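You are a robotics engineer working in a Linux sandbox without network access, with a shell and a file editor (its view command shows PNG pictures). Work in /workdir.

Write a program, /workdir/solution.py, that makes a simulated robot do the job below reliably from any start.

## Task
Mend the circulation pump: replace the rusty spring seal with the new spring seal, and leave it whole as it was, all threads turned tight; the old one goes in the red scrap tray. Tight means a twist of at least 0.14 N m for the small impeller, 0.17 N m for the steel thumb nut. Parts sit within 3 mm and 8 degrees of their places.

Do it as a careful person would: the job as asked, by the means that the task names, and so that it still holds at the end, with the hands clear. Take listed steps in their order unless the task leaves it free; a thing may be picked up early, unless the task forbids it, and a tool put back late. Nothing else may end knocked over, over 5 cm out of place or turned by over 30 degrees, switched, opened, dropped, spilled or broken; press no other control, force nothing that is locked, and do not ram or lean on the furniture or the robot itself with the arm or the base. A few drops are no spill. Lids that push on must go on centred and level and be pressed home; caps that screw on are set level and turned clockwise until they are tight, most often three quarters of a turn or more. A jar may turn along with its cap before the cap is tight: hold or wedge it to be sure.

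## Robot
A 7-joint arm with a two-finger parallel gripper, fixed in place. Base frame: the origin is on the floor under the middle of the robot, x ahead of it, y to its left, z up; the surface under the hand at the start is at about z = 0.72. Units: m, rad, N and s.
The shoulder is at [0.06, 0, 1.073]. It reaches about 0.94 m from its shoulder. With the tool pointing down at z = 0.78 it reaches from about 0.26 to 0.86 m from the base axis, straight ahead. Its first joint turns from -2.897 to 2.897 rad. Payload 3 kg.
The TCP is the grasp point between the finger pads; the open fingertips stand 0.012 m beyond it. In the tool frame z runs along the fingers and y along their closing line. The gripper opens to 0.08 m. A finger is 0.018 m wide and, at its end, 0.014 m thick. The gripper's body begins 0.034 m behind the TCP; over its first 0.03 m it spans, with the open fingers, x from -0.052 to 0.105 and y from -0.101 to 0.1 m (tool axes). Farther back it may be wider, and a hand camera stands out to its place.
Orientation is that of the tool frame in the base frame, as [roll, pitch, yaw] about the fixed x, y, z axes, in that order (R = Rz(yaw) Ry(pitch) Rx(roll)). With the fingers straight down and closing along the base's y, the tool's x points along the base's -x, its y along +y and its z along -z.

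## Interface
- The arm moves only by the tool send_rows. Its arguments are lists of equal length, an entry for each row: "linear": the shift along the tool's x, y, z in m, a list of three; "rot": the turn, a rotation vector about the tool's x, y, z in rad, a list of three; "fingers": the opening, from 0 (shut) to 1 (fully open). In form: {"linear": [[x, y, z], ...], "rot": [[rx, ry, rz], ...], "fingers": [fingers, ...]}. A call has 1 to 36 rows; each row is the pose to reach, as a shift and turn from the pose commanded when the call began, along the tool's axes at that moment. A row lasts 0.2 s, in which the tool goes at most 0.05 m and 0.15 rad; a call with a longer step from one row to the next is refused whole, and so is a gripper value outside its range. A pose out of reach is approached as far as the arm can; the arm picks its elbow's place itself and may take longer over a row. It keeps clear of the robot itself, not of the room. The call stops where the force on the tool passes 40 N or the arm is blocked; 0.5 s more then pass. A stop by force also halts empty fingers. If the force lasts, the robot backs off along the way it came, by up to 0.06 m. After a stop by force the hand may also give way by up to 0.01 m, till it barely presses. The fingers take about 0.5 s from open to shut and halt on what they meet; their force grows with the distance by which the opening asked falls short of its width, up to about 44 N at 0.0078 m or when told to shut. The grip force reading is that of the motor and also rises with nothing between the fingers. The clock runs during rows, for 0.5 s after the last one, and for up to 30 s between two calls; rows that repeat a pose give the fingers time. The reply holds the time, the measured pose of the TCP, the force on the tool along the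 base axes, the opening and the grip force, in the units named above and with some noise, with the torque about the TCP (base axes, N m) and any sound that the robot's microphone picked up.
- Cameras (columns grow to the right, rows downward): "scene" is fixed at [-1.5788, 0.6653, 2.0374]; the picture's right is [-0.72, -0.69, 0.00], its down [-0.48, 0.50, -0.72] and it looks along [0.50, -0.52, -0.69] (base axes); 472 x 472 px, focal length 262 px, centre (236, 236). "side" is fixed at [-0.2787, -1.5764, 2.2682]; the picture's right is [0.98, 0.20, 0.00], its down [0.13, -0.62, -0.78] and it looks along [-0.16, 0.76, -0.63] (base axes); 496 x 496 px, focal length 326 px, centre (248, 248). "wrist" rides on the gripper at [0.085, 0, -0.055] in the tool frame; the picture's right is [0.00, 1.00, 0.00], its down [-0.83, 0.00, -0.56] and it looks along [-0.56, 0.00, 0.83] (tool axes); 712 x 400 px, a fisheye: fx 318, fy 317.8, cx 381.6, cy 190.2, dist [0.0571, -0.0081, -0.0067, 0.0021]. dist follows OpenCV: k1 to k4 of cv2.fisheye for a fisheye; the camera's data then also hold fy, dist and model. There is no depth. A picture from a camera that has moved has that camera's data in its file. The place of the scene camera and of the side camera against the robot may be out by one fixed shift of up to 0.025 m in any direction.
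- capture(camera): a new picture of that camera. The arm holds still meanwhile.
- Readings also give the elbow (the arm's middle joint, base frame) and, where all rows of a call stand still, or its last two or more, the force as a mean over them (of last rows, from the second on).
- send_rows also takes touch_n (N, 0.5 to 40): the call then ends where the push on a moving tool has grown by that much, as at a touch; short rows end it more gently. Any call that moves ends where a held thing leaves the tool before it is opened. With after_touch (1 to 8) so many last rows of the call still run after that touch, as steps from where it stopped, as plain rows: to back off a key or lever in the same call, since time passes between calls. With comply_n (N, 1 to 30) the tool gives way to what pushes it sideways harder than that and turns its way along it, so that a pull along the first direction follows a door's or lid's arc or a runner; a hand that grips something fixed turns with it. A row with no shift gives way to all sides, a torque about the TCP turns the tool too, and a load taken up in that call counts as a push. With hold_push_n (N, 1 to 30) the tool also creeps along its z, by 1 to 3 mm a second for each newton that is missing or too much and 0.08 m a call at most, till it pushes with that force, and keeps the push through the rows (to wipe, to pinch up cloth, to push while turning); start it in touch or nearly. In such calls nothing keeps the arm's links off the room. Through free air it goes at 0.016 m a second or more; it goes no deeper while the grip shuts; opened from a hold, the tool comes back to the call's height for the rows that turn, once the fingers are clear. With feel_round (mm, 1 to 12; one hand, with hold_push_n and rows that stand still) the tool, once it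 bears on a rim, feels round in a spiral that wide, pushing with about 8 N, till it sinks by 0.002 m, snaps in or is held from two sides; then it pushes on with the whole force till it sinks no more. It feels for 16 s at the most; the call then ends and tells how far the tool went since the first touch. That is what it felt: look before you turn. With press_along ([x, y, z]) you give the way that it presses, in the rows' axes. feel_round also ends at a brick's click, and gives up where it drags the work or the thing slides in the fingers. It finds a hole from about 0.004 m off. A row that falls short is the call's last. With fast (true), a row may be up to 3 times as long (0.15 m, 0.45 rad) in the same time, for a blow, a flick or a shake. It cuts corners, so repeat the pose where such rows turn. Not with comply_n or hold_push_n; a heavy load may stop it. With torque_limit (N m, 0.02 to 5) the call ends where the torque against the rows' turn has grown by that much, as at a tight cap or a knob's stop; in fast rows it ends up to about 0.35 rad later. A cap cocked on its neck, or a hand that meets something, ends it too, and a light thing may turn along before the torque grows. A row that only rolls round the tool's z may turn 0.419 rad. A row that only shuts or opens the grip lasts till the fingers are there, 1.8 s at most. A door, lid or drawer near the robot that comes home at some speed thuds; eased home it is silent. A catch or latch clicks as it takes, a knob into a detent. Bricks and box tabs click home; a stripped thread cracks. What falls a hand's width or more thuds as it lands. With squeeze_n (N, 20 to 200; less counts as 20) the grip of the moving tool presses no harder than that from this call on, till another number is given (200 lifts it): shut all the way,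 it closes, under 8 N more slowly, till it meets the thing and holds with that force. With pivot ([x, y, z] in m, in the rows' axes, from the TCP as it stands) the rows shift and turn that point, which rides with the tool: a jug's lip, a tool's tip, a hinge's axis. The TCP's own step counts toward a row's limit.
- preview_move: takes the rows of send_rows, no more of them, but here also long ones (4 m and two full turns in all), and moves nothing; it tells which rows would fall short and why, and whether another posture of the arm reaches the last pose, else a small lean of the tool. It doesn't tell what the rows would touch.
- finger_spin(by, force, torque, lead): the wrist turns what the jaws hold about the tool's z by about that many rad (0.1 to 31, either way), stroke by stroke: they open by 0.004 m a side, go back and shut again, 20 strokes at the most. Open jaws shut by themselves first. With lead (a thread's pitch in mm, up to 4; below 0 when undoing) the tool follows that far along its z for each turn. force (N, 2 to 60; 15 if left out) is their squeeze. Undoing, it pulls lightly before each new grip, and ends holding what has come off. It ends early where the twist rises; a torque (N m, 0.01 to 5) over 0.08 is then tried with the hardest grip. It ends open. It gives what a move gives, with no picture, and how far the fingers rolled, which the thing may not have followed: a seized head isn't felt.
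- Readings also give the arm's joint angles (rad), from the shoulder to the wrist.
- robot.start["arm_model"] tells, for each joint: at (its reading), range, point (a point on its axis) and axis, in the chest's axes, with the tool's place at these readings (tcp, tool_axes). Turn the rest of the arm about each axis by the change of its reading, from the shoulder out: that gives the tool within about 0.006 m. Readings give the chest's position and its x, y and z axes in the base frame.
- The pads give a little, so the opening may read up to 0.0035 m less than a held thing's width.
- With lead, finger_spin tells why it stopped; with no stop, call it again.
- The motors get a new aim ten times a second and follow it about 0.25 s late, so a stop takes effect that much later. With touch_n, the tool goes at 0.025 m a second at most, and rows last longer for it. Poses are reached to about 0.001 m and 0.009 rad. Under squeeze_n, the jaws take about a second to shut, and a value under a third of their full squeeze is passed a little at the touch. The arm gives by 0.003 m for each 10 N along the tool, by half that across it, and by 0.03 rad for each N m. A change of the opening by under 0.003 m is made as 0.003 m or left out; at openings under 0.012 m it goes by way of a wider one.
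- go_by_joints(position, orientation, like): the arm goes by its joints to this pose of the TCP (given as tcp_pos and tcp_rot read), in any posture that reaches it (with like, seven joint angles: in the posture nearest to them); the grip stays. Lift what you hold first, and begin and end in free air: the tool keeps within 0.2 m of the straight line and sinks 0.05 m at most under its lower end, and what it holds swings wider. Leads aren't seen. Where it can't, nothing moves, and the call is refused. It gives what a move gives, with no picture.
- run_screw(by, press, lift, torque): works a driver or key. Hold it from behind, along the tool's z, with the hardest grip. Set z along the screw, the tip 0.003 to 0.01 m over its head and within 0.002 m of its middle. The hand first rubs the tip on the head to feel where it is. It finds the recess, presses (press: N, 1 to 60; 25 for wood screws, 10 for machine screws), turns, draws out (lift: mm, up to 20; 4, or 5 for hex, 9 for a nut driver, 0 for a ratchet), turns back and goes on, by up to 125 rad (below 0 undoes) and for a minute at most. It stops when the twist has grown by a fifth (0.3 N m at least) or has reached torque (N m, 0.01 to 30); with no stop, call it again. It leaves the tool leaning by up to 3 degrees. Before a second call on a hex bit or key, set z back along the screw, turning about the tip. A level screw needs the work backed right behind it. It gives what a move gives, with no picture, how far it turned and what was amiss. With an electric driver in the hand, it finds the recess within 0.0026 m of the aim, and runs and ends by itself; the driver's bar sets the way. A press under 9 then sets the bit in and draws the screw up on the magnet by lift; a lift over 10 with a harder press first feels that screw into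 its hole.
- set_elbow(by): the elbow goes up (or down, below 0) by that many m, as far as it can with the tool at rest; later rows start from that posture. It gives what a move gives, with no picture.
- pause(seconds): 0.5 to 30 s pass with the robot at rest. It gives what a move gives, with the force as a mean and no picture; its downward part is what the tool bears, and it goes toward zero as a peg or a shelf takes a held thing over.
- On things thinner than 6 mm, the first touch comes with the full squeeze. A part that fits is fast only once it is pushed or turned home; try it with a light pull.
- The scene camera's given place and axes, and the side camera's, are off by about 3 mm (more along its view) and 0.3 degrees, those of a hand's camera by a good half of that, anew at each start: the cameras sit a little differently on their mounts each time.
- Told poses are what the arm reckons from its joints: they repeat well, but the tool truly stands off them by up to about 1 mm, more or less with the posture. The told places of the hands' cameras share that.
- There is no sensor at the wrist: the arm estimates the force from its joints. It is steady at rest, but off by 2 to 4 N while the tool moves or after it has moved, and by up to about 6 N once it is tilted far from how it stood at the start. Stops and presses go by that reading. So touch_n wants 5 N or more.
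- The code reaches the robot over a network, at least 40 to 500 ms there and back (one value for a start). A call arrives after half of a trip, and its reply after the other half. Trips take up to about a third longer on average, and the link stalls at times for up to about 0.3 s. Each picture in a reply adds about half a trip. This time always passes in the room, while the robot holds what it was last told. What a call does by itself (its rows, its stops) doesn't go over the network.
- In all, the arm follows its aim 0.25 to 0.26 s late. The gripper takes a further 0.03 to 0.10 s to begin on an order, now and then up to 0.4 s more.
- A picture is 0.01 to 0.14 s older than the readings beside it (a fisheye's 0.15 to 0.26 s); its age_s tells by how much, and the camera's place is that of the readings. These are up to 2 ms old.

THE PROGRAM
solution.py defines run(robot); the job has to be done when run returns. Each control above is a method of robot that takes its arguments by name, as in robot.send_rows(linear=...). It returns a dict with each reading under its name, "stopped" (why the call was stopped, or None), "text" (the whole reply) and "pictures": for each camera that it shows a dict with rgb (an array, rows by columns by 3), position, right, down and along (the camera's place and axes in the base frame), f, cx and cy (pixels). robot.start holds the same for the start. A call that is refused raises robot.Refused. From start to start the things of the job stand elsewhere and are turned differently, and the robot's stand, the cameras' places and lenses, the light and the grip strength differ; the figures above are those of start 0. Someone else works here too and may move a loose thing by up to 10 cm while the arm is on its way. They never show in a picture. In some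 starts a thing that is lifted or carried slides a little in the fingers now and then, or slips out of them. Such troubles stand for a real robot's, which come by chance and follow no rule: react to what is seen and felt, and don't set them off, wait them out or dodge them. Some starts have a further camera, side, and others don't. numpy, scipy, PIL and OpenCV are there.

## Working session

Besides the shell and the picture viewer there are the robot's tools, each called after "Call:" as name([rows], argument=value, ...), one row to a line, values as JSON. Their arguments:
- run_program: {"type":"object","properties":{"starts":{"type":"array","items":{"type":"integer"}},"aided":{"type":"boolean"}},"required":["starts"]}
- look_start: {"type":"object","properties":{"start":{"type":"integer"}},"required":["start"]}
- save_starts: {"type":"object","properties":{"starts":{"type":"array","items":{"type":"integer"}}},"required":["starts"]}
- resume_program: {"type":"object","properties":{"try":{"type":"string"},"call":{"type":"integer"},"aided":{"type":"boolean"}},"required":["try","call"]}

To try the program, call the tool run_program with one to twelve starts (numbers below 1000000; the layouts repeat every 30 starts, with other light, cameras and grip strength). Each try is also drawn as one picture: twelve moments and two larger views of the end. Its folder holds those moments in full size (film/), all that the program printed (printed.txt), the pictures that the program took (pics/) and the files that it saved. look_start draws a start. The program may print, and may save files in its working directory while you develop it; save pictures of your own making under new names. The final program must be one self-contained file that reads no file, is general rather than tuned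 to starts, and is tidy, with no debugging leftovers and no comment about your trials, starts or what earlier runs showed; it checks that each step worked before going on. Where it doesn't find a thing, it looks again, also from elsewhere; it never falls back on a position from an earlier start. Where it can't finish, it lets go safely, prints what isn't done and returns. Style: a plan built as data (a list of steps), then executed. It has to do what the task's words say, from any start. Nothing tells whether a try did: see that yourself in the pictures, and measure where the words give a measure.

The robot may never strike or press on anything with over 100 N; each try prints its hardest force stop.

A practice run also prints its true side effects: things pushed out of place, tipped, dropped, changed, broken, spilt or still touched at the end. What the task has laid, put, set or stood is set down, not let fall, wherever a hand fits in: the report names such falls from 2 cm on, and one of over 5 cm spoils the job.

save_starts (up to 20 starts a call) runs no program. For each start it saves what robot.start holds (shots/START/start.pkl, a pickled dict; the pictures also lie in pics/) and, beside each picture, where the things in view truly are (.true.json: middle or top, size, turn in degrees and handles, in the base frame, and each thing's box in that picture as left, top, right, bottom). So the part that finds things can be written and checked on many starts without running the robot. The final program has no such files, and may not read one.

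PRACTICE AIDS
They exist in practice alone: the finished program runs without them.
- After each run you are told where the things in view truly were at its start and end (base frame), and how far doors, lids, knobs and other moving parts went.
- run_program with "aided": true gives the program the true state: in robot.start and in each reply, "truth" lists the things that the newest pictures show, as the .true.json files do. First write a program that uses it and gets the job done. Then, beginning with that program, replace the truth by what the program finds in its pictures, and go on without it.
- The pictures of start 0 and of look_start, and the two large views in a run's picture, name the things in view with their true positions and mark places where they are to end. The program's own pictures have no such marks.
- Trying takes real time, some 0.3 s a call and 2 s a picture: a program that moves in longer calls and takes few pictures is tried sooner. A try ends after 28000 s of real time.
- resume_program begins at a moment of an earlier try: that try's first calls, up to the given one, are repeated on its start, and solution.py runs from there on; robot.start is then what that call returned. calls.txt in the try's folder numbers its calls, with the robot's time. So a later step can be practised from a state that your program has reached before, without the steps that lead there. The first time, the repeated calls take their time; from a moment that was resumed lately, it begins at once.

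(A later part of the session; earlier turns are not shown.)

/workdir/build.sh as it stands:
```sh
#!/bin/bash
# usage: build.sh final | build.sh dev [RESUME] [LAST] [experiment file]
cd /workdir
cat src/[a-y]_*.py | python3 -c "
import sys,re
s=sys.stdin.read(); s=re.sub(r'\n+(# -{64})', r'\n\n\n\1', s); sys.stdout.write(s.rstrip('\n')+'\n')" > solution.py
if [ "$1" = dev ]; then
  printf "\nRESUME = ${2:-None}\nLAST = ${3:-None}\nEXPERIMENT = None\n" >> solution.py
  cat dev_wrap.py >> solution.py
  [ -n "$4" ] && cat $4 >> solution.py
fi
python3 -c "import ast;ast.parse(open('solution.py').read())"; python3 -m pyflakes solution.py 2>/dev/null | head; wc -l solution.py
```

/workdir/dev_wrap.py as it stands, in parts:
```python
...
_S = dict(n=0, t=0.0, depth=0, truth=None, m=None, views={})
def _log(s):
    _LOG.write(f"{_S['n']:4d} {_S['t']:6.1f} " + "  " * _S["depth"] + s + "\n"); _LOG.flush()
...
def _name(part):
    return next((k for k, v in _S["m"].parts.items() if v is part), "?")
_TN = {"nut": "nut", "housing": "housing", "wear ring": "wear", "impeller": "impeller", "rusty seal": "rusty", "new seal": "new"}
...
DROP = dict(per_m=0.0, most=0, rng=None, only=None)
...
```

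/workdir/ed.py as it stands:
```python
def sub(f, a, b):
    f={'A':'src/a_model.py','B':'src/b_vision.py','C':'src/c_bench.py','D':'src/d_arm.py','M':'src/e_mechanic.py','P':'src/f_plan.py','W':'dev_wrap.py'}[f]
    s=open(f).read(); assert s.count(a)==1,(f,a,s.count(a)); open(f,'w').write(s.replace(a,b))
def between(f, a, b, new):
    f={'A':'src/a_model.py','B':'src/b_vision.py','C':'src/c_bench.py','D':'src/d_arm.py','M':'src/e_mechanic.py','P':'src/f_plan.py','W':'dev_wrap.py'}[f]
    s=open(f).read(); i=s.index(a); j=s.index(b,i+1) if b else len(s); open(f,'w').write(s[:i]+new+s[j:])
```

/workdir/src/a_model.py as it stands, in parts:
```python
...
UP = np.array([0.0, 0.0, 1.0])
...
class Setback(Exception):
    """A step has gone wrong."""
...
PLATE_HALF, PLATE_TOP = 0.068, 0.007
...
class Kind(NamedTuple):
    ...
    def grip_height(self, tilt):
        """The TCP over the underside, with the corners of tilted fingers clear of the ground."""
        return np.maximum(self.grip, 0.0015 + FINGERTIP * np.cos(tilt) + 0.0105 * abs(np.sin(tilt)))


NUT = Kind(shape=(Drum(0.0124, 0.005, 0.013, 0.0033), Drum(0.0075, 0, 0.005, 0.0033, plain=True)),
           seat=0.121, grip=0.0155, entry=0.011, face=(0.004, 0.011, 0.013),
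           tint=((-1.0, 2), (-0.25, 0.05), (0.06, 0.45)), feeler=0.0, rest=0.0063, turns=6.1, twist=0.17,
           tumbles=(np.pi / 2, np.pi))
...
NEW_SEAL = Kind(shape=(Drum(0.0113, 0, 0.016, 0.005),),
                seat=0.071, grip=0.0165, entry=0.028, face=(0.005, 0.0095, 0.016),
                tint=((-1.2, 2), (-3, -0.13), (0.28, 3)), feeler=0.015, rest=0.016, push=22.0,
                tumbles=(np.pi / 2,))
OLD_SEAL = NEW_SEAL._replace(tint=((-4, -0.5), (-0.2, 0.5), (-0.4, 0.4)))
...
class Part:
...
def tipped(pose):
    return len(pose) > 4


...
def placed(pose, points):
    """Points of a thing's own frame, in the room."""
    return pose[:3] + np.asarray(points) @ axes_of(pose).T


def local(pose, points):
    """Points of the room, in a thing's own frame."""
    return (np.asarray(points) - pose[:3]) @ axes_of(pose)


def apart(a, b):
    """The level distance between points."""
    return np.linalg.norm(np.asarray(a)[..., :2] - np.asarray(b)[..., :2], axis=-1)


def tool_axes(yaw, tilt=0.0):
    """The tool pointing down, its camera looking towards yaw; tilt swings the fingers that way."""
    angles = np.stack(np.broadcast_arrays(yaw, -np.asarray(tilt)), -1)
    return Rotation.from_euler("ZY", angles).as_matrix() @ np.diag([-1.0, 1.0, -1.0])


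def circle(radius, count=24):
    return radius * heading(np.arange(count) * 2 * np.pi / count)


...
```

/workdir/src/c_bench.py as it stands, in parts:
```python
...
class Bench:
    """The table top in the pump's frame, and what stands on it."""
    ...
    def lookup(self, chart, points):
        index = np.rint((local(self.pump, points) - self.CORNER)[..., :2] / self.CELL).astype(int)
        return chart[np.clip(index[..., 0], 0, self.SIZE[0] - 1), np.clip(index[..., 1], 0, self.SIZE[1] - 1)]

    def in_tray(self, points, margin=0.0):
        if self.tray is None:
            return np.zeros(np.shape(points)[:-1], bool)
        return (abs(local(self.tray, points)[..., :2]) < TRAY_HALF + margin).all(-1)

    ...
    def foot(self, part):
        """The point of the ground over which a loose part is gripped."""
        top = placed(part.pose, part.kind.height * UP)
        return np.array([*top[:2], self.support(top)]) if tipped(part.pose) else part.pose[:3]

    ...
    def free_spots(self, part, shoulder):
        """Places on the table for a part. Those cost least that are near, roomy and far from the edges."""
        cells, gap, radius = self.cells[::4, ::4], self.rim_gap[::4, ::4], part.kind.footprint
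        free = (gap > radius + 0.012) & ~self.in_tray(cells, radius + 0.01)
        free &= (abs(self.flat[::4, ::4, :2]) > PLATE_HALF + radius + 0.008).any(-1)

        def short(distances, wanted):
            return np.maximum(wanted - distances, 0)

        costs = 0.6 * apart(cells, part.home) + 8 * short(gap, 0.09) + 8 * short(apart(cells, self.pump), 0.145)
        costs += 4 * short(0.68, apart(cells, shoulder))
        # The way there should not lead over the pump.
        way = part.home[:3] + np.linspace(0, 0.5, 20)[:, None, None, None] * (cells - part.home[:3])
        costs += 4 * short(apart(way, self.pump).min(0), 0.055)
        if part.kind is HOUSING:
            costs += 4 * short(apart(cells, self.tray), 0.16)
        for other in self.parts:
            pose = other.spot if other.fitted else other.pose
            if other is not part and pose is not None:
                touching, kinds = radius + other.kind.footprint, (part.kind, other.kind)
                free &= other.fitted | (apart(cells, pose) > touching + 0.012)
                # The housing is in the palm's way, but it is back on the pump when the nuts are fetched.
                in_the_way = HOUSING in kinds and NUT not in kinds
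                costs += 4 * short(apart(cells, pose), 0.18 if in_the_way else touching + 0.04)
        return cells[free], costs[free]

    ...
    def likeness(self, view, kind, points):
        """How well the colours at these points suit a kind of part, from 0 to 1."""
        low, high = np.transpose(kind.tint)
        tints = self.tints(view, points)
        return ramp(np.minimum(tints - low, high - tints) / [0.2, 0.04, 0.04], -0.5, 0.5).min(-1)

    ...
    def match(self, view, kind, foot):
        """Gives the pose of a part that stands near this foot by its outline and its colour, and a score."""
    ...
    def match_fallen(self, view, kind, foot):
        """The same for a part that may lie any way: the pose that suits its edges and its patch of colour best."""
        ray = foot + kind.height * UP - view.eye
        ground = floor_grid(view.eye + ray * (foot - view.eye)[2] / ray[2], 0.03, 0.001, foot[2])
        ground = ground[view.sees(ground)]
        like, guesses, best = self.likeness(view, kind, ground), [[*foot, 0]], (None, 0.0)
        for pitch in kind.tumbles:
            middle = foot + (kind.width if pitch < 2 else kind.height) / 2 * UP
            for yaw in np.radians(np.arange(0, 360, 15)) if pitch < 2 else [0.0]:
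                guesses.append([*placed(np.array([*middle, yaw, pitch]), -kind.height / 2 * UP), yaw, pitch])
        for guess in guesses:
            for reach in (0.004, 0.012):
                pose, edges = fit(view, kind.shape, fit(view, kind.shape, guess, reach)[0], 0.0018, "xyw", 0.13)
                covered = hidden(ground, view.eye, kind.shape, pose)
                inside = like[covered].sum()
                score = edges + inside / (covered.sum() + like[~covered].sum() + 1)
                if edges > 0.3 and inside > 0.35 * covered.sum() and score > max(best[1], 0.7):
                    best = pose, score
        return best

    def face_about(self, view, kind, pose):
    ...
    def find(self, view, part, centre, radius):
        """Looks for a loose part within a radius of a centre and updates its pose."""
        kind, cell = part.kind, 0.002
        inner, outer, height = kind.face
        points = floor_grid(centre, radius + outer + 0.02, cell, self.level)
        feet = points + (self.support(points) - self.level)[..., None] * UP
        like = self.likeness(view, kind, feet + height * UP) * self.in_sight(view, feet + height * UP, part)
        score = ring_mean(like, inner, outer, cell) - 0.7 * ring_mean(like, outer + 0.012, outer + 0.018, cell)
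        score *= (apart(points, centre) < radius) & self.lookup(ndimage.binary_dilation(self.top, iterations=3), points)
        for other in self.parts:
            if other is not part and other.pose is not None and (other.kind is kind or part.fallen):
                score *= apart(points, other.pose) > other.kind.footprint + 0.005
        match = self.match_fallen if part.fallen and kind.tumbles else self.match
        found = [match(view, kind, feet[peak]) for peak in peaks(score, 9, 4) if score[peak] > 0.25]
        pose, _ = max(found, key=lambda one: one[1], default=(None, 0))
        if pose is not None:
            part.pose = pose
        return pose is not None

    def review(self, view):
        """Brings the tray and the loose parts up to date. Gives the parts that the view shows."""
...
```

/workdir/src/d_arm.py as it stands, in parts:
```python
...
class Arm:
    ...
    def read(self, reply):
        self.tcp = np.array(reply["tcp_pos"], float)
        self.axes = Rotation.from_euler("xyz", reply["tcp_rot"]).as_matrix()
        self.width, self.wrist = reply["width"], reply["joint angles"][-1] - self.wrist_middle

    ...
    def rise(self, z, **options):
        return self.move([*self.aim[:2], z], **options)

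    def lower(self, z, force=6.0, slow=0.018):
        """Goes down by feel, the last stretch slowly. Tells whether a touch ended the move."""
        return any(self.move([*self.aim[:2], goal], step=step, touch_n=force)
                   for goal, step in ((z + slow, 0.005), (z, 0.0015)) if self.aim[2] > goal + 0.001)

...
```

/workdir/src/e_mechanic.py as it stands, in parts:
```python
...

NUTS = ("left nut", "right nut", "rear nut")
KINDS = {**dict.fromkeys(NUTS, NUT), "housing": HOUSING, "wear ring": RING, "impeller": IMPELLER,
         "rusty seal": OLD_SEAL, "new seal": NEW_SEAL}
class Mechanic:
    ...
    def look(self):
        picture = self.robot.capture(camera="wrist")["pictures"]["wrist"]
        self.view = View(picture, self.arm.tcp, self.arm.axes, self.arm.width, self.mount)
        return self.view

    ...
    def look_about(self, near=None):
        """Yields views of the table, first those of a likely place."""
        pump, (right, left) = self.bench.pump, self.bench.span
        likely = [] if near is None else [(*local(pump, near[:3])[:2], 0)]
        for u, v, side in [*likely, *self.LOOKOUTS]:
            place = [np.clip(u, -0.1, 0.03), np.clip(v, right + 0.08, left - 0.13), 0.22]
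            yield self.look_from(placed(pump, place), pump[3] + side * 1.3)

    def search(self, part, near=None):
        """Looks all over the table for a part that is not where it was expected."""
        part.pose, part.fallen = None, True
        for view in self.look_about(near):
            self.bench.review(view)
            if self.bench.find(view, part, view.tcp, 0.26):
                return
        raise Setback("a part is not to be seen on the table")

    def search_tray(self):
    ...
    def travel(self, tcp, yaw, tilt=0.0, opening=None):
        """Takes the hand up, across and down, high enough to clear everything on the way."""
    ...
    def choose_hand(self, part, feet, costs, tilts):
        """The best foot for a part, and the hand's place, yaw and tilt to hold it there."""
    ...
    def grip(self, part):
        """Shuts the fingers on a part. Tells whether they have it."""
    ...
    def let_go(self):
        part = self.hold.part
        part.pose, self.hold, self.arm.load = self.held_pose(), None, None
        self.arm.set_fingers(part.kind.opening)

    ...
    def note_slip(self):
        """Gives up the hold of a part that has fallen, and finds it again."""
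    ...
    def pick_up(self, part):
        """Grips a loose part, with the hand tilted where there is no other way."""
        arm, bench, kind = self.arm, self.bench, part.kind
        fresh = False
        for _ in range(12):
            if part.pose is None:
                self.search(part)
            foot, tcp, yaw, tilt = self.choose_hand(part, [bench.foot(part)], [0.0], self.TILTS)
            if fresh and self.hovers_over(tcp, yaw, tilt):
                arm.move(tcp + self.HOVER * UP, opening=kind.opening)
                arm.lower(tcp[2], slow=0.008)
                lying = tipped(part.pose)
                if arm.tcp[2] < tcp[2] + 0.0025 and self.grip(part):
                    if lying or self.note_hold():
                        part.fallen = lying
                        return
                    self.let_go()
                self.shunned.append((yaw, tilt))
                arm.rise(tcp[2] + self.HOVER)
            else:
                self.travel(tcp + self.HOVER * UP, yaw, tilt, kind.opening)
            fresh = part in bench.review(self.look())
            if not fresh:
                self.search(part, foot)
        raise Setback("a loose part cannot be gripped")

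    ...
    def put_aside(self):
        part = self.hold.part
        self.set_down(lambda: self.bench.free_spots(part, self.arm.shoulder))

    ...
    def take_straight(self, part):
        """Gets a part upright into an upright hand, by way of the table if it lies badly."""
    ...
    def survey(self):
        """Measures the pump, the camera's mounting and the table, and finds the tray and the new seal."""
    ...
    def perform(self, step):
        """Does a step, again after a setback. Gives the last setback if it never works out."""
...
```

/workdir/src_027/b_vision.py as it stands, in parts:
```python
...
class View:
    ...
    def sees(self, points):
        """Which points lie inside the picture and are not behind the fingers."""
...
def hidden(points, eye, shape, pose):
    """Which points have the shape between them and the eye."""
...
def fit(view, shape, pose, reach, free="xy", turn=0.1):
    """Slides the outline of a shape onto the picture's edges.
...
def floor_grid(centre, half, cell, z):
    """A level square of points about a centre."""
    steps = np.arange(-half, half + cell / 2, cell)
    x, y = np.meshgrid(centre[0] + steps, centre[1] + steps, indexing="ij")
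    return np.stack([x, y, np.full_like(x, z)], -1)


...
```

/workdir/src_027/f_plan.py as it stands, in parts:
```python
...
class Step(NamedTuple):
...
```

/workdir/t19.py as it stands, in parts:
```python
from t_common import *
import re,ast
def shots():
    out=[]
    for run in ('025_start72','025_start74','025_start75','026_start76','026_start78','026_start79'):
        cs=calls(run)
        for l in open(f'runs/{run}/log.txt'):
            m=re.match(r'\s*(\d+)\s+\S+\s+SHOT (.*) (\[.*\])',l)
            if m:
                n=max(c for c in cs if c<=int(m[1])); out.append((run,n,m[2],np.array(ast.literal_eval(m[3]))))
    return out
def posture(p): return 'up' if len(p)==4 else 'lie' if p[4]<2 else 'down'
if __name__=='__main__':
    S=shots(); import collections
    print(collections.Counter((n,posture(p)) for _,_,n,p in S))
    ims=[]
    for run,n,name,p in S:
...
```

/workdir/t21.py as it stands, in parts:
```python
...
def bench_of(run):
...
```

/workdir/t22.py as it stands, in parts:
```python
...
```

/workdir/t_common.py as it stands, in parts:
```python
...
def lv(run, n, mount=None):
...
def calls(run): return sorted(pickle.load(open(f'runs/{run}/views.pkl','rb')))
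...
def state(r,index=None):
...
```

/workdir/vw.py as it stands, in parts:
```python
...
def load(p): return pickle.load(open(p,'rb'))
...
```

```bash
cd /workdir && python3 - <<'E'
from ed import *
sub('C','costs += 4 * short(apart(way, self.pump).min(0), 0.055)','costs += 12 * short(apart(way, self.pump).min(0), 0.055)')
E
OMP_NUM_THREADS=1 OPENBLAS_NUM_THREADS=1 xargs -n 15 -P 2 python3 t13.py < layouts.txt
cat > t26.py <<'E'
"false positives of the fallen search, on views of whole runs"
from t_common import *
import sys, multiprocessing as mp, re
cv2.setNumThreads(1)
def one(run):
    st=pickle.load(open(f'runs/{run}/states.pkl','rb')); out=[]; cs=calls(run); n=0
    for idx in (3,7,9,11,13,16,20,22):
        if idx not in st: continue
        m=state(run,idx); c=max(x for x in cs if x<=st[idx]['call'])
        for cc in {c, cs[4]} if idx==3 else {c}:
          v=lv(run,cc,m.mount)
          for kind in (NUT,NEW_SEAL,OLD_SEAL):
            p=Part(kind,np.zeros(4),None,False,True); m.bench.parts=list(m.parts.values())+[p]; n+=1
            if m.bench.find(v,p,v.tcp,0.26):
                near=min((t for t in v.truth if 'centre' in t),key=lambda t:apart(t['centre'],p.pose))
                out.append(f"{run} {cc} {'nut' if kind is NUT else 'new' if kind is NEW_SEAL else 'old'} {np.round(local(m.bench.pump,p.pose[:3])*1000)} {np.round(np.degrees(p.pose[4:]))} near {near['name']} {apart(near['centre'],p.pose)*1000:.0f}")
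    return n,out
with mp.Pool(2) as P:
    for n,o in P.imap(one,[r for r in open('layouts.txt').read().split() if r.startswith('023')]): print(n,*o,sep='\n',flush=True)
E
time OMP_NUM_THREADS=1 OPENBLAS_NUM_THREADS=1 python3 t26.py
```

```text
start30 le(32,196) ri(-52,-128) re(-28,232) ho(-52,136) we(32,-140) im(92,412) scrap(-22,390)m6 | ne(-4,291) im we ho le ri re 3s
start15 le(8,148) ri(-52,-128) re(92,124) ho(56,-128) we(-52,184) im(-28,280) scrap(85,277)m6 | ne(-48,108)t14>(68,184)t14>(68,184) im we ho le ri re 3s
start1 le(-52,136) ri(-64,-128) re(-16,208) ho(56,136) we(-40,292) im(44,-128) scrap(-10,426)m3 | ne(-81,231) im we ho le ri re 2s
start46 le(-52,136) ri(-52,256) re(-4,172) ho(-64,-128) we(20,244) im(56,136) scrap(-40,370)m6 | ne(-48,215) im we ho le ri re 2s
start2 le(-52,160) ri(-52,220) re(8,184) ho(-64,-128) we(-88,112) im(32,268) scrap(-47,338)m6 | ne(-12,111)m3 im we ho le ri re 2s
start47 le(44,160) ri(-52,-128) re(68,220) ho(-52,136) we(68,280) im(32,-128) scrap(17,351)m6 | ne(109,165) im we ho le ri re 2s
start33 le(-52,136) ri(-52,208) re(8,160) ho(-52,-128) we(-40,280) im(32,232) scrap(-12,375)m6 | ne(81,155) im we ho le ri re 2s
start18 le(-52,136) ri(44,-128) re(44,148) ho(-52,-128) we(-4,208) im(-52,280) scrap(70,306)m6 | ne(-75,200) im we ho le ri re 2s
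start4 le(-52,136) ri(-52,268) re(8,148) ho(-52,-128) we(-52,340) im(80,124) scrap(79,274)m6 | ne(-29,207) im we ho le ri re 2s
start20 le(-52,184) ri(44,-128) re(20,232) ho(-52,-128) we(8,304) im(-40,376) scrap(44,159)m6 | ne(-68,300) im we ho le ri re 2s
start35 le(-52,136) ri(-52,208) re(80,136) ho(-52,-128) we(80,232) im(-52,388) scrap(26,333)m6 | ne(23,182) im we ho le ri re 2s
start21 le(-52,136) ri(44,-128) re(20,148) ho(-52,-128) we(-28,208) im(92,112) scrap(-64,392)m6 | ne(77,180) im we ho le ri re 2s
start6 le(-52,136) ri(-52,-128) re(-16,196) ho(56,-128) we(-4,268) im(80,292) scrap(64,186)m6 | ne(-83,224) im we ho le ri re 2s
start22 le(-52,136) ri(44,-128) re(44,148) ho(-52,-128) we(44,220) im(-40,280) scrap(58,350)m6 | ne(-25,202) im we ho le ri re 2s
start37 le(56,172) ri(44,-128) re(32,232) ho(-52,-128) we(-52,268) im(32,316) scrap(-33,171)m6 | ne(135,139)m6 im we ho le ri re 2s
start23 le(44,160) ri(-52,-128) re(-52,232) ho(-52,136) we(-28,364) im(44,-128) scrap(19,287)m6 | ne(-102,360) im we ho le ri re 2s
start38 le(-28,292) ri(44,-128) re(32,136) ho(-52,-128) we(-52,364) im(32,280) scrap(-50,201)m6 | ne(82,183) im we ho le ri re 2s
start25 le(-16,148) ri(-52,220) re(-52,292) ho(-52,-128) we(-52,364) im(56,124) scrap(51,245)m6 | ne(-81,157) im we ho le ri re 2s
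start39 le(-52,136) ri(-52,208) re(8,160) ho(-52,-128) we(-52,280) im(-52,364) scrap(40,321)m6 | ne(68,192) im we ho le ri re 2s
start26 le(56,148) ri(-52,-128) re(32,208) ho(-52,136) we(56,-128) im(128,-68) scrap(40,335)m6 | ne(110,26)t-14m3>(-52,376)t-14>(-52,376) im we ho le ri re 3s
start10 le(-52,136) ri(-64,-128) re(68,148) ho(68,-128) we(-52,208) im(68,232) scrap(44,359)m6 | ne(15,179) im we ho le ri re 3s
start29 le(8,148) ri(44,-128) re(92,124) ho(-52,-128) we(-40,208) im(56,196) scrap(84,294)m6 | ne(-63,132) im we ho le ri re 2s
start41 le(-28,148) ri(-52,-128) re(-28,220) ho(68,136) we(-40,292) im(-16,376) scrap(49,277)m6 | ne(-108,157) im we ho le ri re 2s
start42 le(44,160) ri(-52,-128) re(8,220) ho(-52,136) we(-28,316) im(20,388) scrap(82,293)m6 | ne(118,141) im we ho le ri re 2s
start43 le(-52,136) ri(-52,208) re(8,160) ho(-52,-128) we(-40,280) im(-40,376) scrap(65,268)m6 | ne(87,114)m6 im we ho le ri re 2s
start14 le(32,148) ri(-52,-128) re(80,172) ho(44,268) we(56,-128) im(-52,424) scrap(-75,162)m6 | ne(102,86)m6 im we ho le ri re 3s
27
023_start30 9 nut [-75. -30.  19.] [90.] near steel thumb nut 45
023_start30 9 new [-60.  29.  18.] [90.] near steel thumb nut 32
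023_start30 9 old [-53.   4.  11.] [90.] near steel thumb nut 47
023_start30 53 nut [-150.  246.   12.] [90.] near new spring seal 152
023_start30 53 old [-145.  219.   11.] [90.] near steel thumb nut 154
023_start30 133 nut [-145.  245.   12.] [90.] near steel thumb nut 93
023_start30 133 old [-144.  233.   11.] [90.] near steel thumb nut 93
023_start30 151 old [-106.  150.   11.] [90.] near small pump housing 54
023_start30 170 nut [ 20. -33.  19.] [90.] near wear ring 108
023_start30 170 new [ 42. -41.  18.] [90.] near wear ring 100
023_start30 170 old [  33. -135.   11.] [90.] near wear ring 6
023_start30 201 nut [-92. 560.  12.] [90.] near red scrap tray 186
023_start30 201 new [-47. 540.  11.] [90.] near red scrap tray 155
023_start30 201 old [-117.  547.   11.] [90.] near red scrap tray 186
023_start30 236 nut [ 181. -113.   12.] [90.] near wear ring 152
023_start30 236 old [ 13. 122.  11.] [90.] near small pump housing 32
023_start30 350 nut [-74. -15.  19.] [90.] near small pump housing 71
023_start30 350 new [ 24. -54.  18.] [90.] near small pump housing 61
023_start30 350 old [  75. -108.   11.] [90.] near steel thumb nut 129
023_start30 416 new [ 21. -57.  18.] [90.] near steel thumb nut 55
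023_start30 416 old [-138.  -49.   11.] [90.] near steel thumb nut 104
27
023_start33 9 nut [-74. -30.  19.] [90.] near steel thumb nut 45
023_start33 9 new [ 80. 154.   0.] [] near new spring seal 2
023_start33 53 nut [-149.  -21.   12.] [90.] near small pump housing 147
023_start33 53 old [-143.  111.   11.] [90.] near steel thumb nut 100
023_start33 133 nut [-145.  221.   12.] [90.] near steel thumb nut 97
023_start33 133 old [-155.  447.   11.] [90.] near red scrap tray 161
023_start33 151 nut [191. -88.  12.] [90.] near wear ring 209
023_start33 151 new [ 36. -21.  18.] [90.] near wear ring 41
023_start33 168 nut [172. 103.  12.] [90.] near pump leaflet 79
023_start33 168 new [-58. -18.  18.] [90.] near rusty spring seal 61
023_start33 199 nut [-150.  162.   12.] [90.] near steel thumb nut 100
023_start33 199 old [-142.   65.   11.] [90.] near steel thumb nut 124
023_start33 229 nut [-105. -217.   12.] [90.] near small pump housing 101
023_start33 229 new [172. -29.  11.] [90.] near new spring seal 175
023_start33 332 nut [-76.  11.  19.] [90.] near small pump housing 73
023_start33 332 new [ 4. 63. 18.] [90.] near small pump housing 64
023_start33 332 old [ 62. 126.  11.] [90.] near steel thumb nut 96
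023_start33 400 new [ 43. -48.  18.] [90.] near wear ring 64
023_start33 400 old [ 15. -51.  18.] [90.] near steel thumb nut 49
27
023_start35 9 nut [186.  54.  12.] [90.] near steel thumb nut 139
023_start35 9 new [-57.  55.  18.] [90.] near steel thumb nut 26
023_start35 9 old [201.  98.  11.] [90.] near pump leaflet 163
023_start35 53 nut [-150.  179.   12.] [90.] near steel thumb nut 108
023_start35 53 old [-43. 131.   0.] [] near steel thumb nut 10
023_start35 129 new [-59. -26.  18.] [90.] near small pump housing 61
023_start35 129 old [ 44. 253.  11.] [90.] near red scrap tray 80
023_start35 147 nut [-62.  21.  12.] [90.] near wear ring 66
023_start35 147 new [-44.  37.  18.] [90.] near wear ring 58
023_start35 166 new [213.  34.  11.] [90.] near steel thumb nut 167
023_start35 166 old [ 65. 302.  11.] [90.] near red scrap tray 50
023_start35 199 nut [-148.  316.   12.] [90.] near small impeller 119
023_start35 199 new [-48. 560.  11.] [90.] near small impeller 173
023_start35 199 old [-141.  547.   11.] [90.] near small impeller 183
023_start35 230 nut [-33. 211.  12.] [90.] near steel thumb nut 8
023_start35 230 new [168. -10.  11.] [90.] near new spring seal 168
023_start35 230 old [-76.  16.  11.] [90.] near new spring seal 77
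023_start35 342 nut [-33. 210.  12.] [90.] near steel thumb nut 7
023_start35 342 new [-42.  35.  18.] [90.] near small pump housing 52
023_start35 342 old [-100.  119.   11.] [90.] near steel thumb nut 52
023_start35 429 nut [-34. 210.  12.] [90.] near steel thumb nut 7
023_start35 429 new [ -5. -66.  18.] [90.] near steel thumb nut 33
023_start35 429 old [-42. -57.  18.] [90.] near steel thumb nut 12
27
023_start37 9 nut [-74. -29.  19.] [90.] near steel thumb nut 46
023_start37 9 new [-57. -55.  18.] [90.] near steel thumb nut 27
023_start37 9 old [-69.  10.  18.] [90.] near steel thumb nut 53
023_start37 53 nut [-164.  160.   12.] [90.] near red scrap tray 133
023_start37 53 old [-163.  186.   11.] [90.] near red scrap tray 132
023_start37 133 nut [-150.  388.   12.] [90.] near steel thumb nut 155
023_start37 133 old [-144.  209.   11.] [90.] near steel thumb nut 111
023_start37 150 nut [-153.   97.   12.] [90.] near red scrap tray 143
023_start37 167 nut [138. 142.  12.] [90.] near new spring seal 2
023_start37 167 new [48. 24. 18.] [90.] near new spring seal 147
023_start37 167 old [ 34. 230.  11.] [90.] near steel thumb nut 3
023_start37 200 nut [-152.  507.   12.] [90.] near small impeller 183
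023_start37 200 new [-48. 559.  11.] [90.] near small impeller 206
023_start37 200 old [-145.  399.   11.] [90.] near small impeller 103
023_start37 232 nut [ -90. -215.   12.] [90.] near small pump housing 94
023_start37 232 new [172. -19.  11.] [90.] near new spring seal 174
023_start37 337 nut [-58.  29.  19.] [90.] near small pump housing 63
023_start37 337 new [-73.  55.  18.] [90.] near small pump housing 89
023_start37 337 old [ 211. -129.   11.] [90.] near small pump housing 249
023_start37 407 new [ 27. -55.  18.] [90.] near steel thumb nut 61
023_start37 407 old [-28. 161.  15.] [90.] near red scrap tray 12
27
023_start38 9 nut [-58. -30.  19.] [90.] near steel thumb nut 30
023_start38 9 new [ 81. 184.   0.] [] near new spring seal 1
023_start38 9 old [-52.  -4.  18.] [90.] near steel thumb nut 47
023_start38 53 old [-164.  525.   11.] [90.] near steel thumb nut 269
023_start38 130 nut [-151.   48.   12.] [90.] near small pump housing 155
023_start38 130 new [-37.  54.  18.] [90.] near small pump housing 62
023_start38 130 old [-142.  173.   11.] [90.] near red scrap tray 97
023_start38 149 nut [196. -68.  12.] [90.] near wear ring 208
023_start38 149 new [ 45. -34.  18.] [90.] near wear ring 57
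023_start38 166 new [54. 77.  0.] [] near steel thumb nut 76
023_start38 199 nut [-63. 555.  12.] [90.] near small impeller 131
023_start38 199 old [-149.  303.   11.] [90.] near steel thumb nut 108
023_start38 229 nut [-76.  29.  19.] [90.] near new spring seal 81
023_start38 229 new [167. -14.  11.] [90.] near new spring seal 168
023_start38 229 old [ 29. -75.  11.] [90.] near new spring seal 81
023_start38 331 nut [-74.  14.  19.] [90.] near small pump housing 73
023_start38 331 new [-73. -54.  18.] [90.] near small pump housing 89
023_start38 331 old [ 50. -93.  11.] [90.] near small pump housing 107
023_start38 511 nut [-29. -70.  19.] [90.] near steel thumb nut 24
023_start38 511 new [  1. -49.  18.] [90.] near steel thumb nut 35
023_start38 511 old [-46. 188.  15.] [90.] near rusty spring seal 15
27
023_start39 9 nut [-76. -30.  19.] [90.] near steel thumb nut 47
023_start39 9 new [ 67. 192.   0.] [] near new spring seal 1
023_start39 9 old [-69.  -4.  11.] [90.] near steel thumb nut 57
023_start39 53 nut [-150.  -25.   12.] [90.] near steel thumb nut 120
023_start39 53 old [-144.  109.   11.] [90.] near steel thumb nut 100
023_start39 133 nut [-149.  470.   12.] [90.] near red scrap tray 241
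023_start39 133 old [-142.  218.   11.] [90.] near steel thumb nut 94
023_start39 151 nut [-135.  120.   12.] [90.] near steel thumb nut 88
023_start39 151 new [-43.  39.  18.] [90.] near wear ring 58
023_start39 168 nut [-133.  200.   12.] [90.] near steel thumb nut 93
023_start39 199 nut [166.  80.   0.] [] near small impeller 145
023_start39 199 new [ 71. -22.  18.] [90.] near rusty spring seal 74
023_start39 199 old [-144.  170.   11.] [90.] near steel thumb nut 95
023_start39 231 nut [ -91. -231.   12.] [90.] near small pump housing 110
023_start39 231 new [179. -22.  11.] [90.] near new spring seal 180
023_start39 231 old [ 32. -76.  11.] [90.] near new spring seal 82
023_start39 334 nut [-57.  28.  19.] [90.] near small pump housing 61
023_start39 334 new [-73.  54.  18.] [90.] near small pump housing 89
023_start39 334 old [ 211. -130.   11.] [90.] near new spring seal 246
023_start39 405 new [ 49. -38.  18.] [90.] near new spring seal 61
27
023_start41 9 nut [-74. -26.  19.] [90.] near steel thumb nut 46
023_start41 9 new [-60.  31.  18.] [90.] near steel thumb nut 31
023_start41 9 old [-52.  -5.  11.] [90.] near steel thumb nut 47
023_start41 53 nut [-145.  118.   12.] [90.] near new spring seal 54
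023_start41 53 old [-150.  195.   11.] [90.] near new spring seal 58
023_start41 134 nut [-135.   45.   12.] [90.] near new spring seal 115
023_start41 134 new [-46. 549.  11.] [90.] near steel thumb nut 269
023_start41 134 old [-134.  495.   11.] [90.] near steel thumb nut 235
023_start41 152 nut [-135.  102.   12.] [90.] near new spring seal 61
023_start41 170 new [52. 27. 18.] [90.] near wear ring 109
023_start41 203 nut [-107.  158.   12.] [90.] near new spring seal 1
023_start41 203 new [-46. 563.  11.] [90.] near small impeller 188
023_start41 203 old [-134.  191.   11.] [90.] near new spring seal 43
023_start41 235 new [185. -16.  11.] [90.] near new spring seal 186
023_start41 235 old [ 47. 276.  15.] [90.] near rusty spring seal 3
023_start41 339 nut [-58.  -8.  19.] [90.] near small pump housing 57
023_start41 339 new [-72.  55.  18.] [90.] near small pump housing 90
023_start41 339 old [ 233. -142.   11.] [90.] near small pump housing 274
023_start41 408 new [ 39. -29.  18.] [90.] near wear ring 48
023_start41 408 old [-172.   39.   11.] [90.] near steel thumb nut 139
27
023_start42 9 nut [202.  46.  12.] [90.] near new spring seal 127
023_start42 9 new [-57.  55.  18.] [90.] near steel thumb nut 25
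023_start42 53 nut [-151.  167.   12.] [90.] near steel thumb nut 196
023_start42 53 new [-35.  71.  18.] [90.] near small pump housing 78
023_start42 53 old [-142.  117.   11.] [90.] near small pump housing 181
023_start42 133 nut [-151.  255.   12.] [90.] near steel thumb nut 150
023_start42 133 old [-143.  186.   11.] [90.] near steel thumb nut 143
023_start42 150 nut [123. 142.  12.] [90.] near new spring seal 6
023_start42 167 nut [120. 148.  12.] [90.] near new spring seal 7
023_start42 167 new [118. 142.   0.] [] near new spring seal 1
023_start42 200 nut [-64. 547.  12.] [90.] near small impeller 179
023_start42 200 new [-47. 544.  11.] [90.] near small impeller 169
023_start42 200 old [-131.  155.   11.] [90.] near small pump housing 78
023_start42 233 nut [-76. -12.  19.] [90.] near new spring seal 78
023_start42 233 new [185. -24.  11.] [90.] near new spring seal 186
023_start42 233 old [280.  23.  11.] [90.] near pump leaflet 220
023_start42 335 nut [-58. -29.  19.] [90.] near small pump housing 61
023_start42 335 new [-56. -55.  18.] [90.] near steel thumb nut 73
023_start42 335 old [108. 170.  11.] [90.] near steel thumb nut 64
023_start42 405 new [-35. -57.   7.] [] near steel thumb nut 10
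023_start42 405 old [-163.   23.   11.] [90.] near steel thumb nut 132
27
023_start43 9 nut [-75. -29.  19.] [90.] near steel thumb nut 46
023_start43 9 new [-44. -31.  18.] [90.] near steel thumb nut 20
023_start43 9 old [ 83. 195.  15.] [90.] near red scrap tray 75
023_start43 53 nut [-150.  356.   12.] [90.] near steel thumb nut 230
023_start43 53 old [-144.  -14.   11.] [90.] near small pump housing 141
023_start43 135 new [ 74. -16.  18.] [90.] near small pump housing 79
023_start43 135 old [ 87. 195.  11.] [90.] near red scrap tray 76
023_start43 153 nut [-60.  21.  12.] [90.] near wear ring 65
023_start43 170 nut [ 88. 113.  12.] [90.] near new spring seal 2
023_start43 170 new [45. 33. 18.] [90.] near new spring seal 91
023_start43 201 nut [-153.  547.   12.] [90.] near small impeller 189
023_start43 201 new [-47. 562.  11.] [90.] near small impeller 174
023_start43 201 old [-151.  321.   11.] [90.] near wear ring 116
023_start43 236 nut [ -88. -214.   12.] [90.] near small pump housing 92
023_start43 236 new [173. -19.  11.] [90.] near new spring seal 174
023_start43 236 old [ 64. 267.  15.] [90.] near rusty spring seal 1
023_start43 342 nut [-58.  28.  19.] [90.] near small pump housing 61
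023_start43 342 new [-73.  55.  18.] [90.] near small pump housing 88
023_start43 342 old [ 65. 270.  15.] [90.] near red scrap tray 1
023_start43 411 new [ 17. -45.  18.] [90.] near wear ring 48
27
023_start46 9 nut [-76.  30.  19.] [90.] near steel thumb nut 46
023_start46 9 new [-57. -55.  18.] [90.] near steel thumb nut 24
023_start46 9 old [267.   4.  11.] [90.] near steel thumb nut 209
023_start46 53 nut [-146.   98.   12.] [90.] near steel thumb nut 100
023_start46 53 old [-143.  109.   11.] [90.] near steel thumb nut 95
023_start46 138 nut [-148.  444.   12.] [90.] near red scrap tray 132
023_start46 138 new [48. 63. 11.] [90.] near small pump housing 82
023_start46 138 old [-52. 253.   0.] [] near steel thumb nut 2
023_start46 155 nut [-154.  134.   12.] [90.] near steel thumb nut 101
023_start46 155 new [-27.  32.  18.] [90.] near wear ring 42
023_start46 172 new [47. 38. 18.] [90.] near steel thumb nut 139
023_start46 172 old [ -9. 317.  11.] [90.] near red scrap tray 61
023_start46 204 nut [-158.   54.   12.] [90.] near steel thumb nut 134
023_start46 204 new [-37.  53.  18.] [90.] near rusty spring seal 65
023_start46 204 old [-143.   65.   11.] [90.] near steel thumb nut 115
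023_start46 236 nut [-106. -234.   12.] [90.] near small pump housing 111
023_start46 236 new [176. -28.  11.] [90.] near new spring seal 178
023_start46 236 old [140. -39.  11.] [90.] near new spring seal 146
023_start46 357 nut [-58. -25.  19.] [90.] near small pump housing 59
023_start46 357 new [-57. -56.  18.] [90.] near small pump housing 76
023_start46 357 old [ 204. -150.   11.] [90.] near small pump housing 256
023_start46 426 new [ 11. -63.  18.] [90.] near steel thumb nut 47
023_start46 426 old [-170.  -15.   11.] [90.] near steel thumb nut 141
27
023_start47 9 nut [-75. -29.  19.] [90.] near steel thumb nut 46
023_start47 9 new [108. 164.   0.] [] near new spring seal 3
023_start47 9 old [271.  18.  11.] [90.] near steel thumb nut 213
023_start47 53 nut [-143.    6.   12.] [90.] near small pump housing 141
023_start47 53 new [ 63. -21.  18.] [90.] near small pump housing 69
023_start47 53 old [-138.  339.   11.] [90.] near red scrap tray 157
023_start47 134 nut [-140.  157.   12.] [90.] near steel thumb nut 169
023_start47 134 old [-140.  359.   11.] [90.] near red scrap tray 159
023_start47 153 nut [109. 161.  12.] [90.] near new spring seal 4
023_start47 153 old [-107.  151.   11.] [90.] near small pump housing 55
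023_start47 170 nut [-63.  13.  12.] [90.] near rusty spring seal 64
023_start47 170 new [-65. -63.  11.] [90.] near wear ring 67
023_start47 170 old [-82. 124.  11.] [90.] near small pump housing 31
023_start47 200 new [61. 25. 18.] [90.] near rusty spring seal 65
023_start47 230 nut [-75.  12.  19.] [90.] near new spring seal 76
023_start47 230 new [181. -28.  11.] [90.] near small impeller 170
023_start47 230 old [ -0. 104.  11.] [90.] near small pump housing 63
023_start47 328 nut [-58. -24.  19.] [90.] near small pump housing 61
023_start47 328 new [-73. -55.  18.] [90.] near small pump housing 89
023_start47 328 old [103. 177.  11.] [90.] near steel thumb nut 65
023_start47 399 new [-12. -65.  18.] [90.] near steel thumb nut 27
023_start47 399 old [-43. -51.  18.] [90.] near steel thumb nut 11
27
023_start23 9 nut [-57. -30.  19.] [90.] near steel thumb nut 29
023_start23 9 new [-59. -28.  18.] [90.] near steel thumb nut 32
023_start23 9 old [251.  81.  11.] [90.] near steel thumb nut 209
023_start23 53 nut [-143.  -12.   12.] [90.] near steel thumb nut 115
023_start23 53 new [-36.  64.  11.] [90.] near small pump housing 71
023_start23 53 old [-138.   -1.   11.] [90.] near steel thumb nut 114
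023_start23 133 nut [-149.   73.   12.] [90.] near small pump housing 162
023_start23 152 nut [-152.   87.   12.] [90.] near small pump housing 108
023_start23 152 new [43. 61. 18.] [90.] near wear ring 75
023_start23 152 old [-139.   96.   11.] [90.] near small pump housing 93
023_start23 169 nut [-27. 319.   4.] [] near wear ring 42
023_start23 169 old [-155.  358.   11.] [90.] near new spring seal 52
023_start23 201 nut [-44. -68.   7.] [] near steel thumb nut 60
023_start23 201 new [-39. -68.  18.] [90.] near steel thumb nut 62
023_start23 201 old [-138.  -94.   11.] [90.] near steel thumb nut 92
023_start23 235 nut [ 32. 196.   0.] [] near steel thumb nut 1
023_start23 235 new [178.  -9.  11.] [90.] near small impeller 179
023_start23 235 old [  2. 107.  11.] [90.] near steel thumb nut 60
023_start23 337 nut [-57. -24.  19.] [90.] near small pump housing 59
023_start23 337 new [-56. -55.  18.] [90.] near steel thumb nut 73
023_start23 337 old [ 196. -150.   11.] [90.] near new spring seal 247
023_start23 405 new [ 38. -31.  18.] [90.] near new spring seal 49
023_start23 405 old [-161.   19.   11.] [90.] near steel thumb nut 131
real	8m57.407s
user	17m10.498s
sys	0m33.231s
```

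```bash
cd /workdir && cat > t27.py <<'E'
from t21 import *
import sys, multiprocessing as mp
cv2.setNumThreads(1)
REC=[]
_mf=Bench.match_fallen
def mf(self,view,kind,foot):
    pose,score=_mf(self,view,kind,foot)
    if pose is not None:
        ray = foot + kind.height * UP - view.eye
        ground = floor_grid(view.eye + ray * (foot - view.eye)[2] / ray[2], 0.03, 0.001, foot[2]); ground = ground[view.sees(ground)]
        like=self.likeness(view,kind,ground); cov=hidden(ground,view.eye,kind.shape,pose)
        mid=placed(pose,kind.height/2*UP)
        REC.append(dict(pose=pose,mid=mid,uv=local(self.pump,mid),edges=fit(view,kind.shape,pose,1e-4)[1],inside=like[cov].mean(),iou=like[cov].sum()/(cov.sum()+like[~cov].sum()+1),d=np.linalg.norm(view.eye-mid),gap=float(self.lookup(self.rim_gap,mid)),kind='nut' if kind is NUT else 'new' if kind is NEW_SEAL else 'old'))
    return pose,score
Bench.match_fallen=mf
def neg(run):
    st=pickle.load(open(f'runs/{run}/states.pkl','rb')); out=[]; cs=calls(run)
    for idx in (3,7,9,11,13,16,20):
        if idx not in st: continue
        m=state(run,idx); c=max(x for x in cs if x<=st[idx]['call'])
        for cc in {c, cs[2]} if idx==3 else {c}:
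          v=lv(run,cc,m.mount)
          for kind in (NUT,NEW_SEAL,OLD_SEAL):
            p=Part(kind,np.zeros(4),None,False,True); m.bench.parts=list(m.parts.values())+[p]; REC.clear()
            m.bench.find(v,p,v.tcp,0.26)
            for r in REC:
                near=min((t for t in v.truth if 'centre' in t),key=lambda t:apart(t['centre'],r['mid']),default=None)
                r['near']=near['name'] if near and apart(near['centre'],r['mid'])<0.015 else ''
                out.append(dict(r,run=run,call=cc,true=False))
    return out
S=shots(); B={r:bench_of(r) for r in {s[0] for s in S}}
def pos(s):
    run,n,name,p=s; b=B[run]; v=lv(run,n); k=KINDS[name]; part=Part(k,p.copy(),None,False,True); b.parts=[part]; REC.clear()
    if not b.find(v,part,p,0.03): return []
    return [dict(r,run=run,call=n,true=True,near='',post=posture(p)) for r in REC if r['pose'] is part.pose]
with mp.Pool(2) as P:
    R=sum(P.map(pos,S),[])+sum(P.map(neg,[r for r in open('layouts.txt').read().split() if r.startswith('023')][:8]),[])
pickle.dump(R,open('fp.pkl','wb'))
E
OMP_NUM_THREADS=1 OPENBLAS_NUM_THREADS=1 timeout 570 python3 t27.py; cat > t28.py <<'E'
import pickle,numpy as np,cv2
R=pickle.load(open('fp.pkl','rb')); ims=[]
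for k in ('nut','new','old'):
    im=np.full((500,500,3),255,np.uint8)
    for t in np.arange(0,1.01,.1): cv2.line(im,(int(t*500),0),(int(t*500),500),(225,)*3); cv2.line(im,(0,int(t*500)),(500,int(t*500)),(225,)*3)
    for r in R:
        if r['kind']!=k: continue
        col=(0,160,0) if r['true'] else (255,0,255) if r['near'] else (255,0,0) if abs(r['uv'][:2]).max()<0.085 else (0,160,255) if r['gap']<0.012 else (0,0,255)
        cv2.circle(im,(int(r['edges']*500),int(500-r['iou']*500)),3,col,-1 if r['d']<0.2 else 1)
    cv2.putText(im,k+' x edges, y iou',(5,15),0,.5,0); ims.append(cv2.copyMakeBorder(im,0,0,2,2,0))
cv2.imwrite('v/a.png',np.hstack(ims))
E
python3 t28.py
```

```text
(no output)
```

View /workdir/v/a.png

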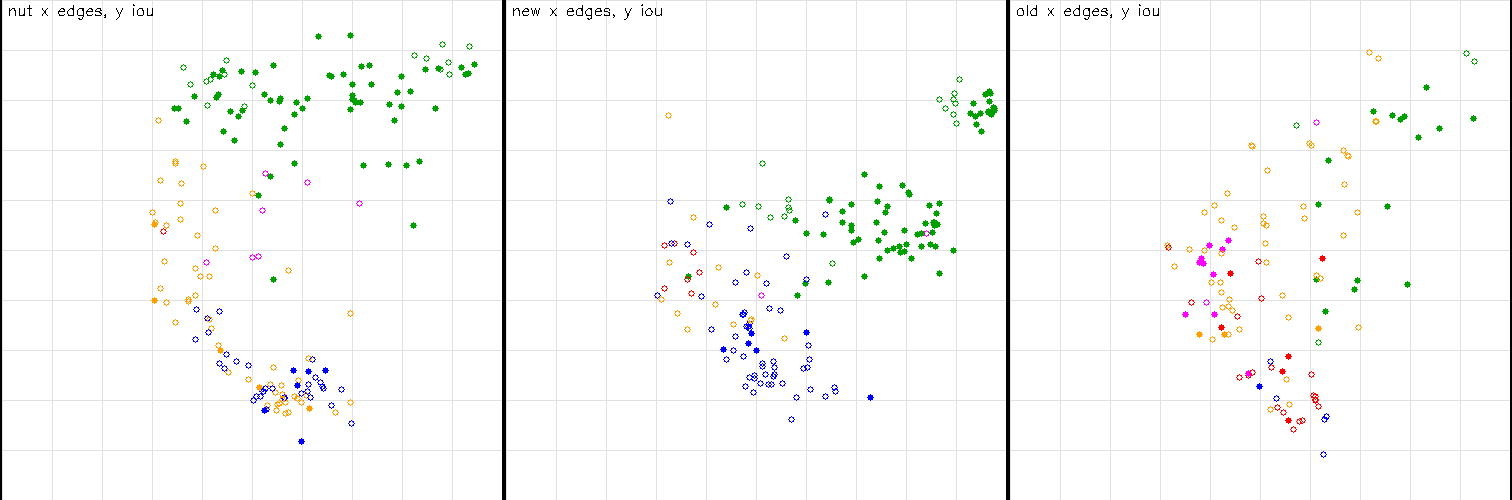

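```bash
cd /workdir && cat > e1.py <<'E'
from ed import *
sub('C','''                inside = like[covered].sum()
                score = edges + inside / (covered.sum() + like[~covered].sum() + 1)
                if edges > 0.3 and inside > 0.35 * covered.sum() and score > max(best[1], 0.7):
                    best = pose, score
        return best
''','''                score = edges + like[covered].sum() / (covered.sum() + like[~covered].sum() + 1)
                if edges > 0.3 and score > max(best[1], 0.98) and self.lookup(self.rim_gap, pose[:3]) > 0.01:
                    best = pose, score
        return best if best[1] else self.match(view, kind, foot)
''')
sub('C','''        """Looks for a loose part within a radius of a centre and updates its pose."""''','''        """Looks for a loose part within a radius of a centre and updates its pose. Gives a score, or 0."""''')
sub('C','''        pose, _ = max(found, key=lambda one: one[1], default=(None, 0))
        if pose is not None:
            part.pose = pose
        return pose is not None
''','''        pose, score = max(found, key=lambda one: one[1], default=(None, 0))
        if score:
            part.pose = pose
        return score
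''')
sub('M','''        part.pose, part.fallen = None, True
        for view in self.look_about(near):
            self.bench.review(view)
            if self.bench.find(view, part, view.tcp, 0.26):
                return
        raise Setback("a part is not to be seen on the table")
''','''        part.pose, part.fallen, sightings = None, True, []
        for view in self.look_about(near):
            self.bench.review(view)
            score = self.bench.find(view, part, view.tcp, 0.26)
            if score and not tipped(part.pose):
                return
            sightings += [(score, part.pose)]
        part.pose = max(sightings, key=lambda one: one[0])[1]
        if part.pose is None:
            raise Setback("a part is not to be seen on the table")
''')
sub('M','''            if not fresh:
                self.search(part, foot)''','''            if not fresh:
                self.shunned.append((yaw, tilt))
                self.search(part, foot)''')
E
python3 e1.py; OMP_NUM_THREADS=1 OPENBLAS_NUM_THREADS=1 python3 t22.py; cat > ex15.py <<'E'
DROP.update(per_m=1.3, most=3, only=["nut", "seal", "ring"], seed=15)
E
./build.sh dev None None ex15.py
```

```text
184 188
BAD 025_start74   58 new seal   lie  d 293 0 lie err 0.1 dyaw 13 0.8s
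BAD 025_start75   58 new seal   lie  d 144 0 NOT FOUND
BAD 026_start79  439 rusty seal lie  d 297 0 up err 1.5 dyaw 0 0.8s
BAD 026_start79  482 rusty seal lie  d 298 0 up err 2.8 dyaw -61 0.9s
1503 solution.py
```

```bash
cd /workdir && cat > ex16.py <<'E'
def _tip(m, part, rng, twice):
    arm, bench, kind = m.arm, m.bench, part.kind
    def spots():
        cells, gap = bench.cells[::4, ::4], bench.rim_gap[::4, ::4]
        free = (gap > 0.035) & ~bench.in_tray(cells, 0.025) & (abs(bench.flat[::4, ::4, :2]) > PLATE_HALF + 0.015).any(-1) & (apart(cells, bench.pump) < 0.25)
        for o in bench.parts:
            if o is not part and o.pose is not None and not o.fitted: free &= apart(cells, o.pose) > o.kind.footprint + 0.025
        return cells[free], rng.random(free.sum()) * 3
    for count in range(1 + twice):
        m.shunned = [(rng.uniform(-3.2, 3.2), t) for t in (m.TILTS.min(), m.TILTS.max()) for _ in range(12)] if not count else []
        t1, t2 = m.TILTS.min(), m.TILTS.max()
        if count:
            if not tipped(part.pose): return
            part.pose = np.array([*placed(part.pose, kind.height * UP), part.pose[3] + np.pi, np.pi / 2])
        try: foot, tcp, yaw, tilt = m.choose_hand(part, [bench.foot(part)], [0.0], m.TILTS if count else [t1])
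        except Cramped:
            t1, t2 = t2, t1; foot, tcp, yaw, tilt = m.choose_hand(part, [bench.foot(part)], [0.0], [t1])
        m.travel(tcp + m.HOVER * UP, yaw, tilt, kind.opening); arm.lower(tcp[2], slow=0.008)
        if not m.grip(part): return
        if not count: m.hold.tilt = t2; m.hold.offset = -kind.grip_height(t2) * UP @ tool_axes(0, t2)
        m.shunned = [(rng.uniform(-3.2, 3.2), m.hold.tilt) for _ in range(25)]
        foot, tcp, yaw, tilt = m.choose_hand(part, *(spots() if count == twice else bench.free_spots(part, arm.shoulder)), [m.hold.tilt])
        m.travel(tcp + m.HOVER * UP, yaw, tilt); arm.lower(tcp[2] - 0.005); m.let_go(); part.fallen = True; arm.rise(tcp[2] + m.HOVER)
        bench.review(m.look())
def _ex(m):
    m.survey(); rng = np.random.default_rng(int(m.bench.pump[0] * 1e7) % 100000)
    def truth(part):
        key = next(v for k, v in _TN.items() if k in _name(part))
        t = min((t for t in _S["truth"] if key in t["name"] and "centre" in t), key=lambda t: apart(t["centre"], part.pose), default=None)
        return t and (np.round(local(m.bench.pump, t["centre"])[:2] * 1000).astype(int).tolist(), t["tilt"])
    for name, twice in (("new seal", 0), ("left nut", 0), ("new seal", 0), ("left nut", 1), ("left nut", 0), ("new seal", 0), ("left nut", 1)):
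        part = m.parts[name]; _log(f"==== tip {name} {twice}")
        try:
            m.shunned = []; m.take_straight(part); m.put_aside(); _tip(m, part, rng, twice)
        except Setback as e:
            print(name, "could not tip:", e)
            if m.hold and isinstance(e, Slipped): m.note_slip()
            if m.hold: m.put_aside()
        was = truth(part); where = part.pose; n0 = _S["n"]; _log(f"==== right {name} {was}")
        def again(m, part):
            if not m.hold and not part.fitted and not tries: m.search(part, where + np.r_[rng.normal(0, 0.04, 2), np.zeros(len(where) - 2)])
            tries.append(1); m.take_straight(part); m.put_aside()
        tries = []; setback = m.perform(Step(again, name))
        print(name, was, "->", setback or truth(part), _S["n"] - n0, "calls")
        if setback and m.hold: return
        if setback: part.pose = None
EXPERIMENT = _ex
E
./build.sh dev None None ex16.py
```

```text
1549 solution.py
```

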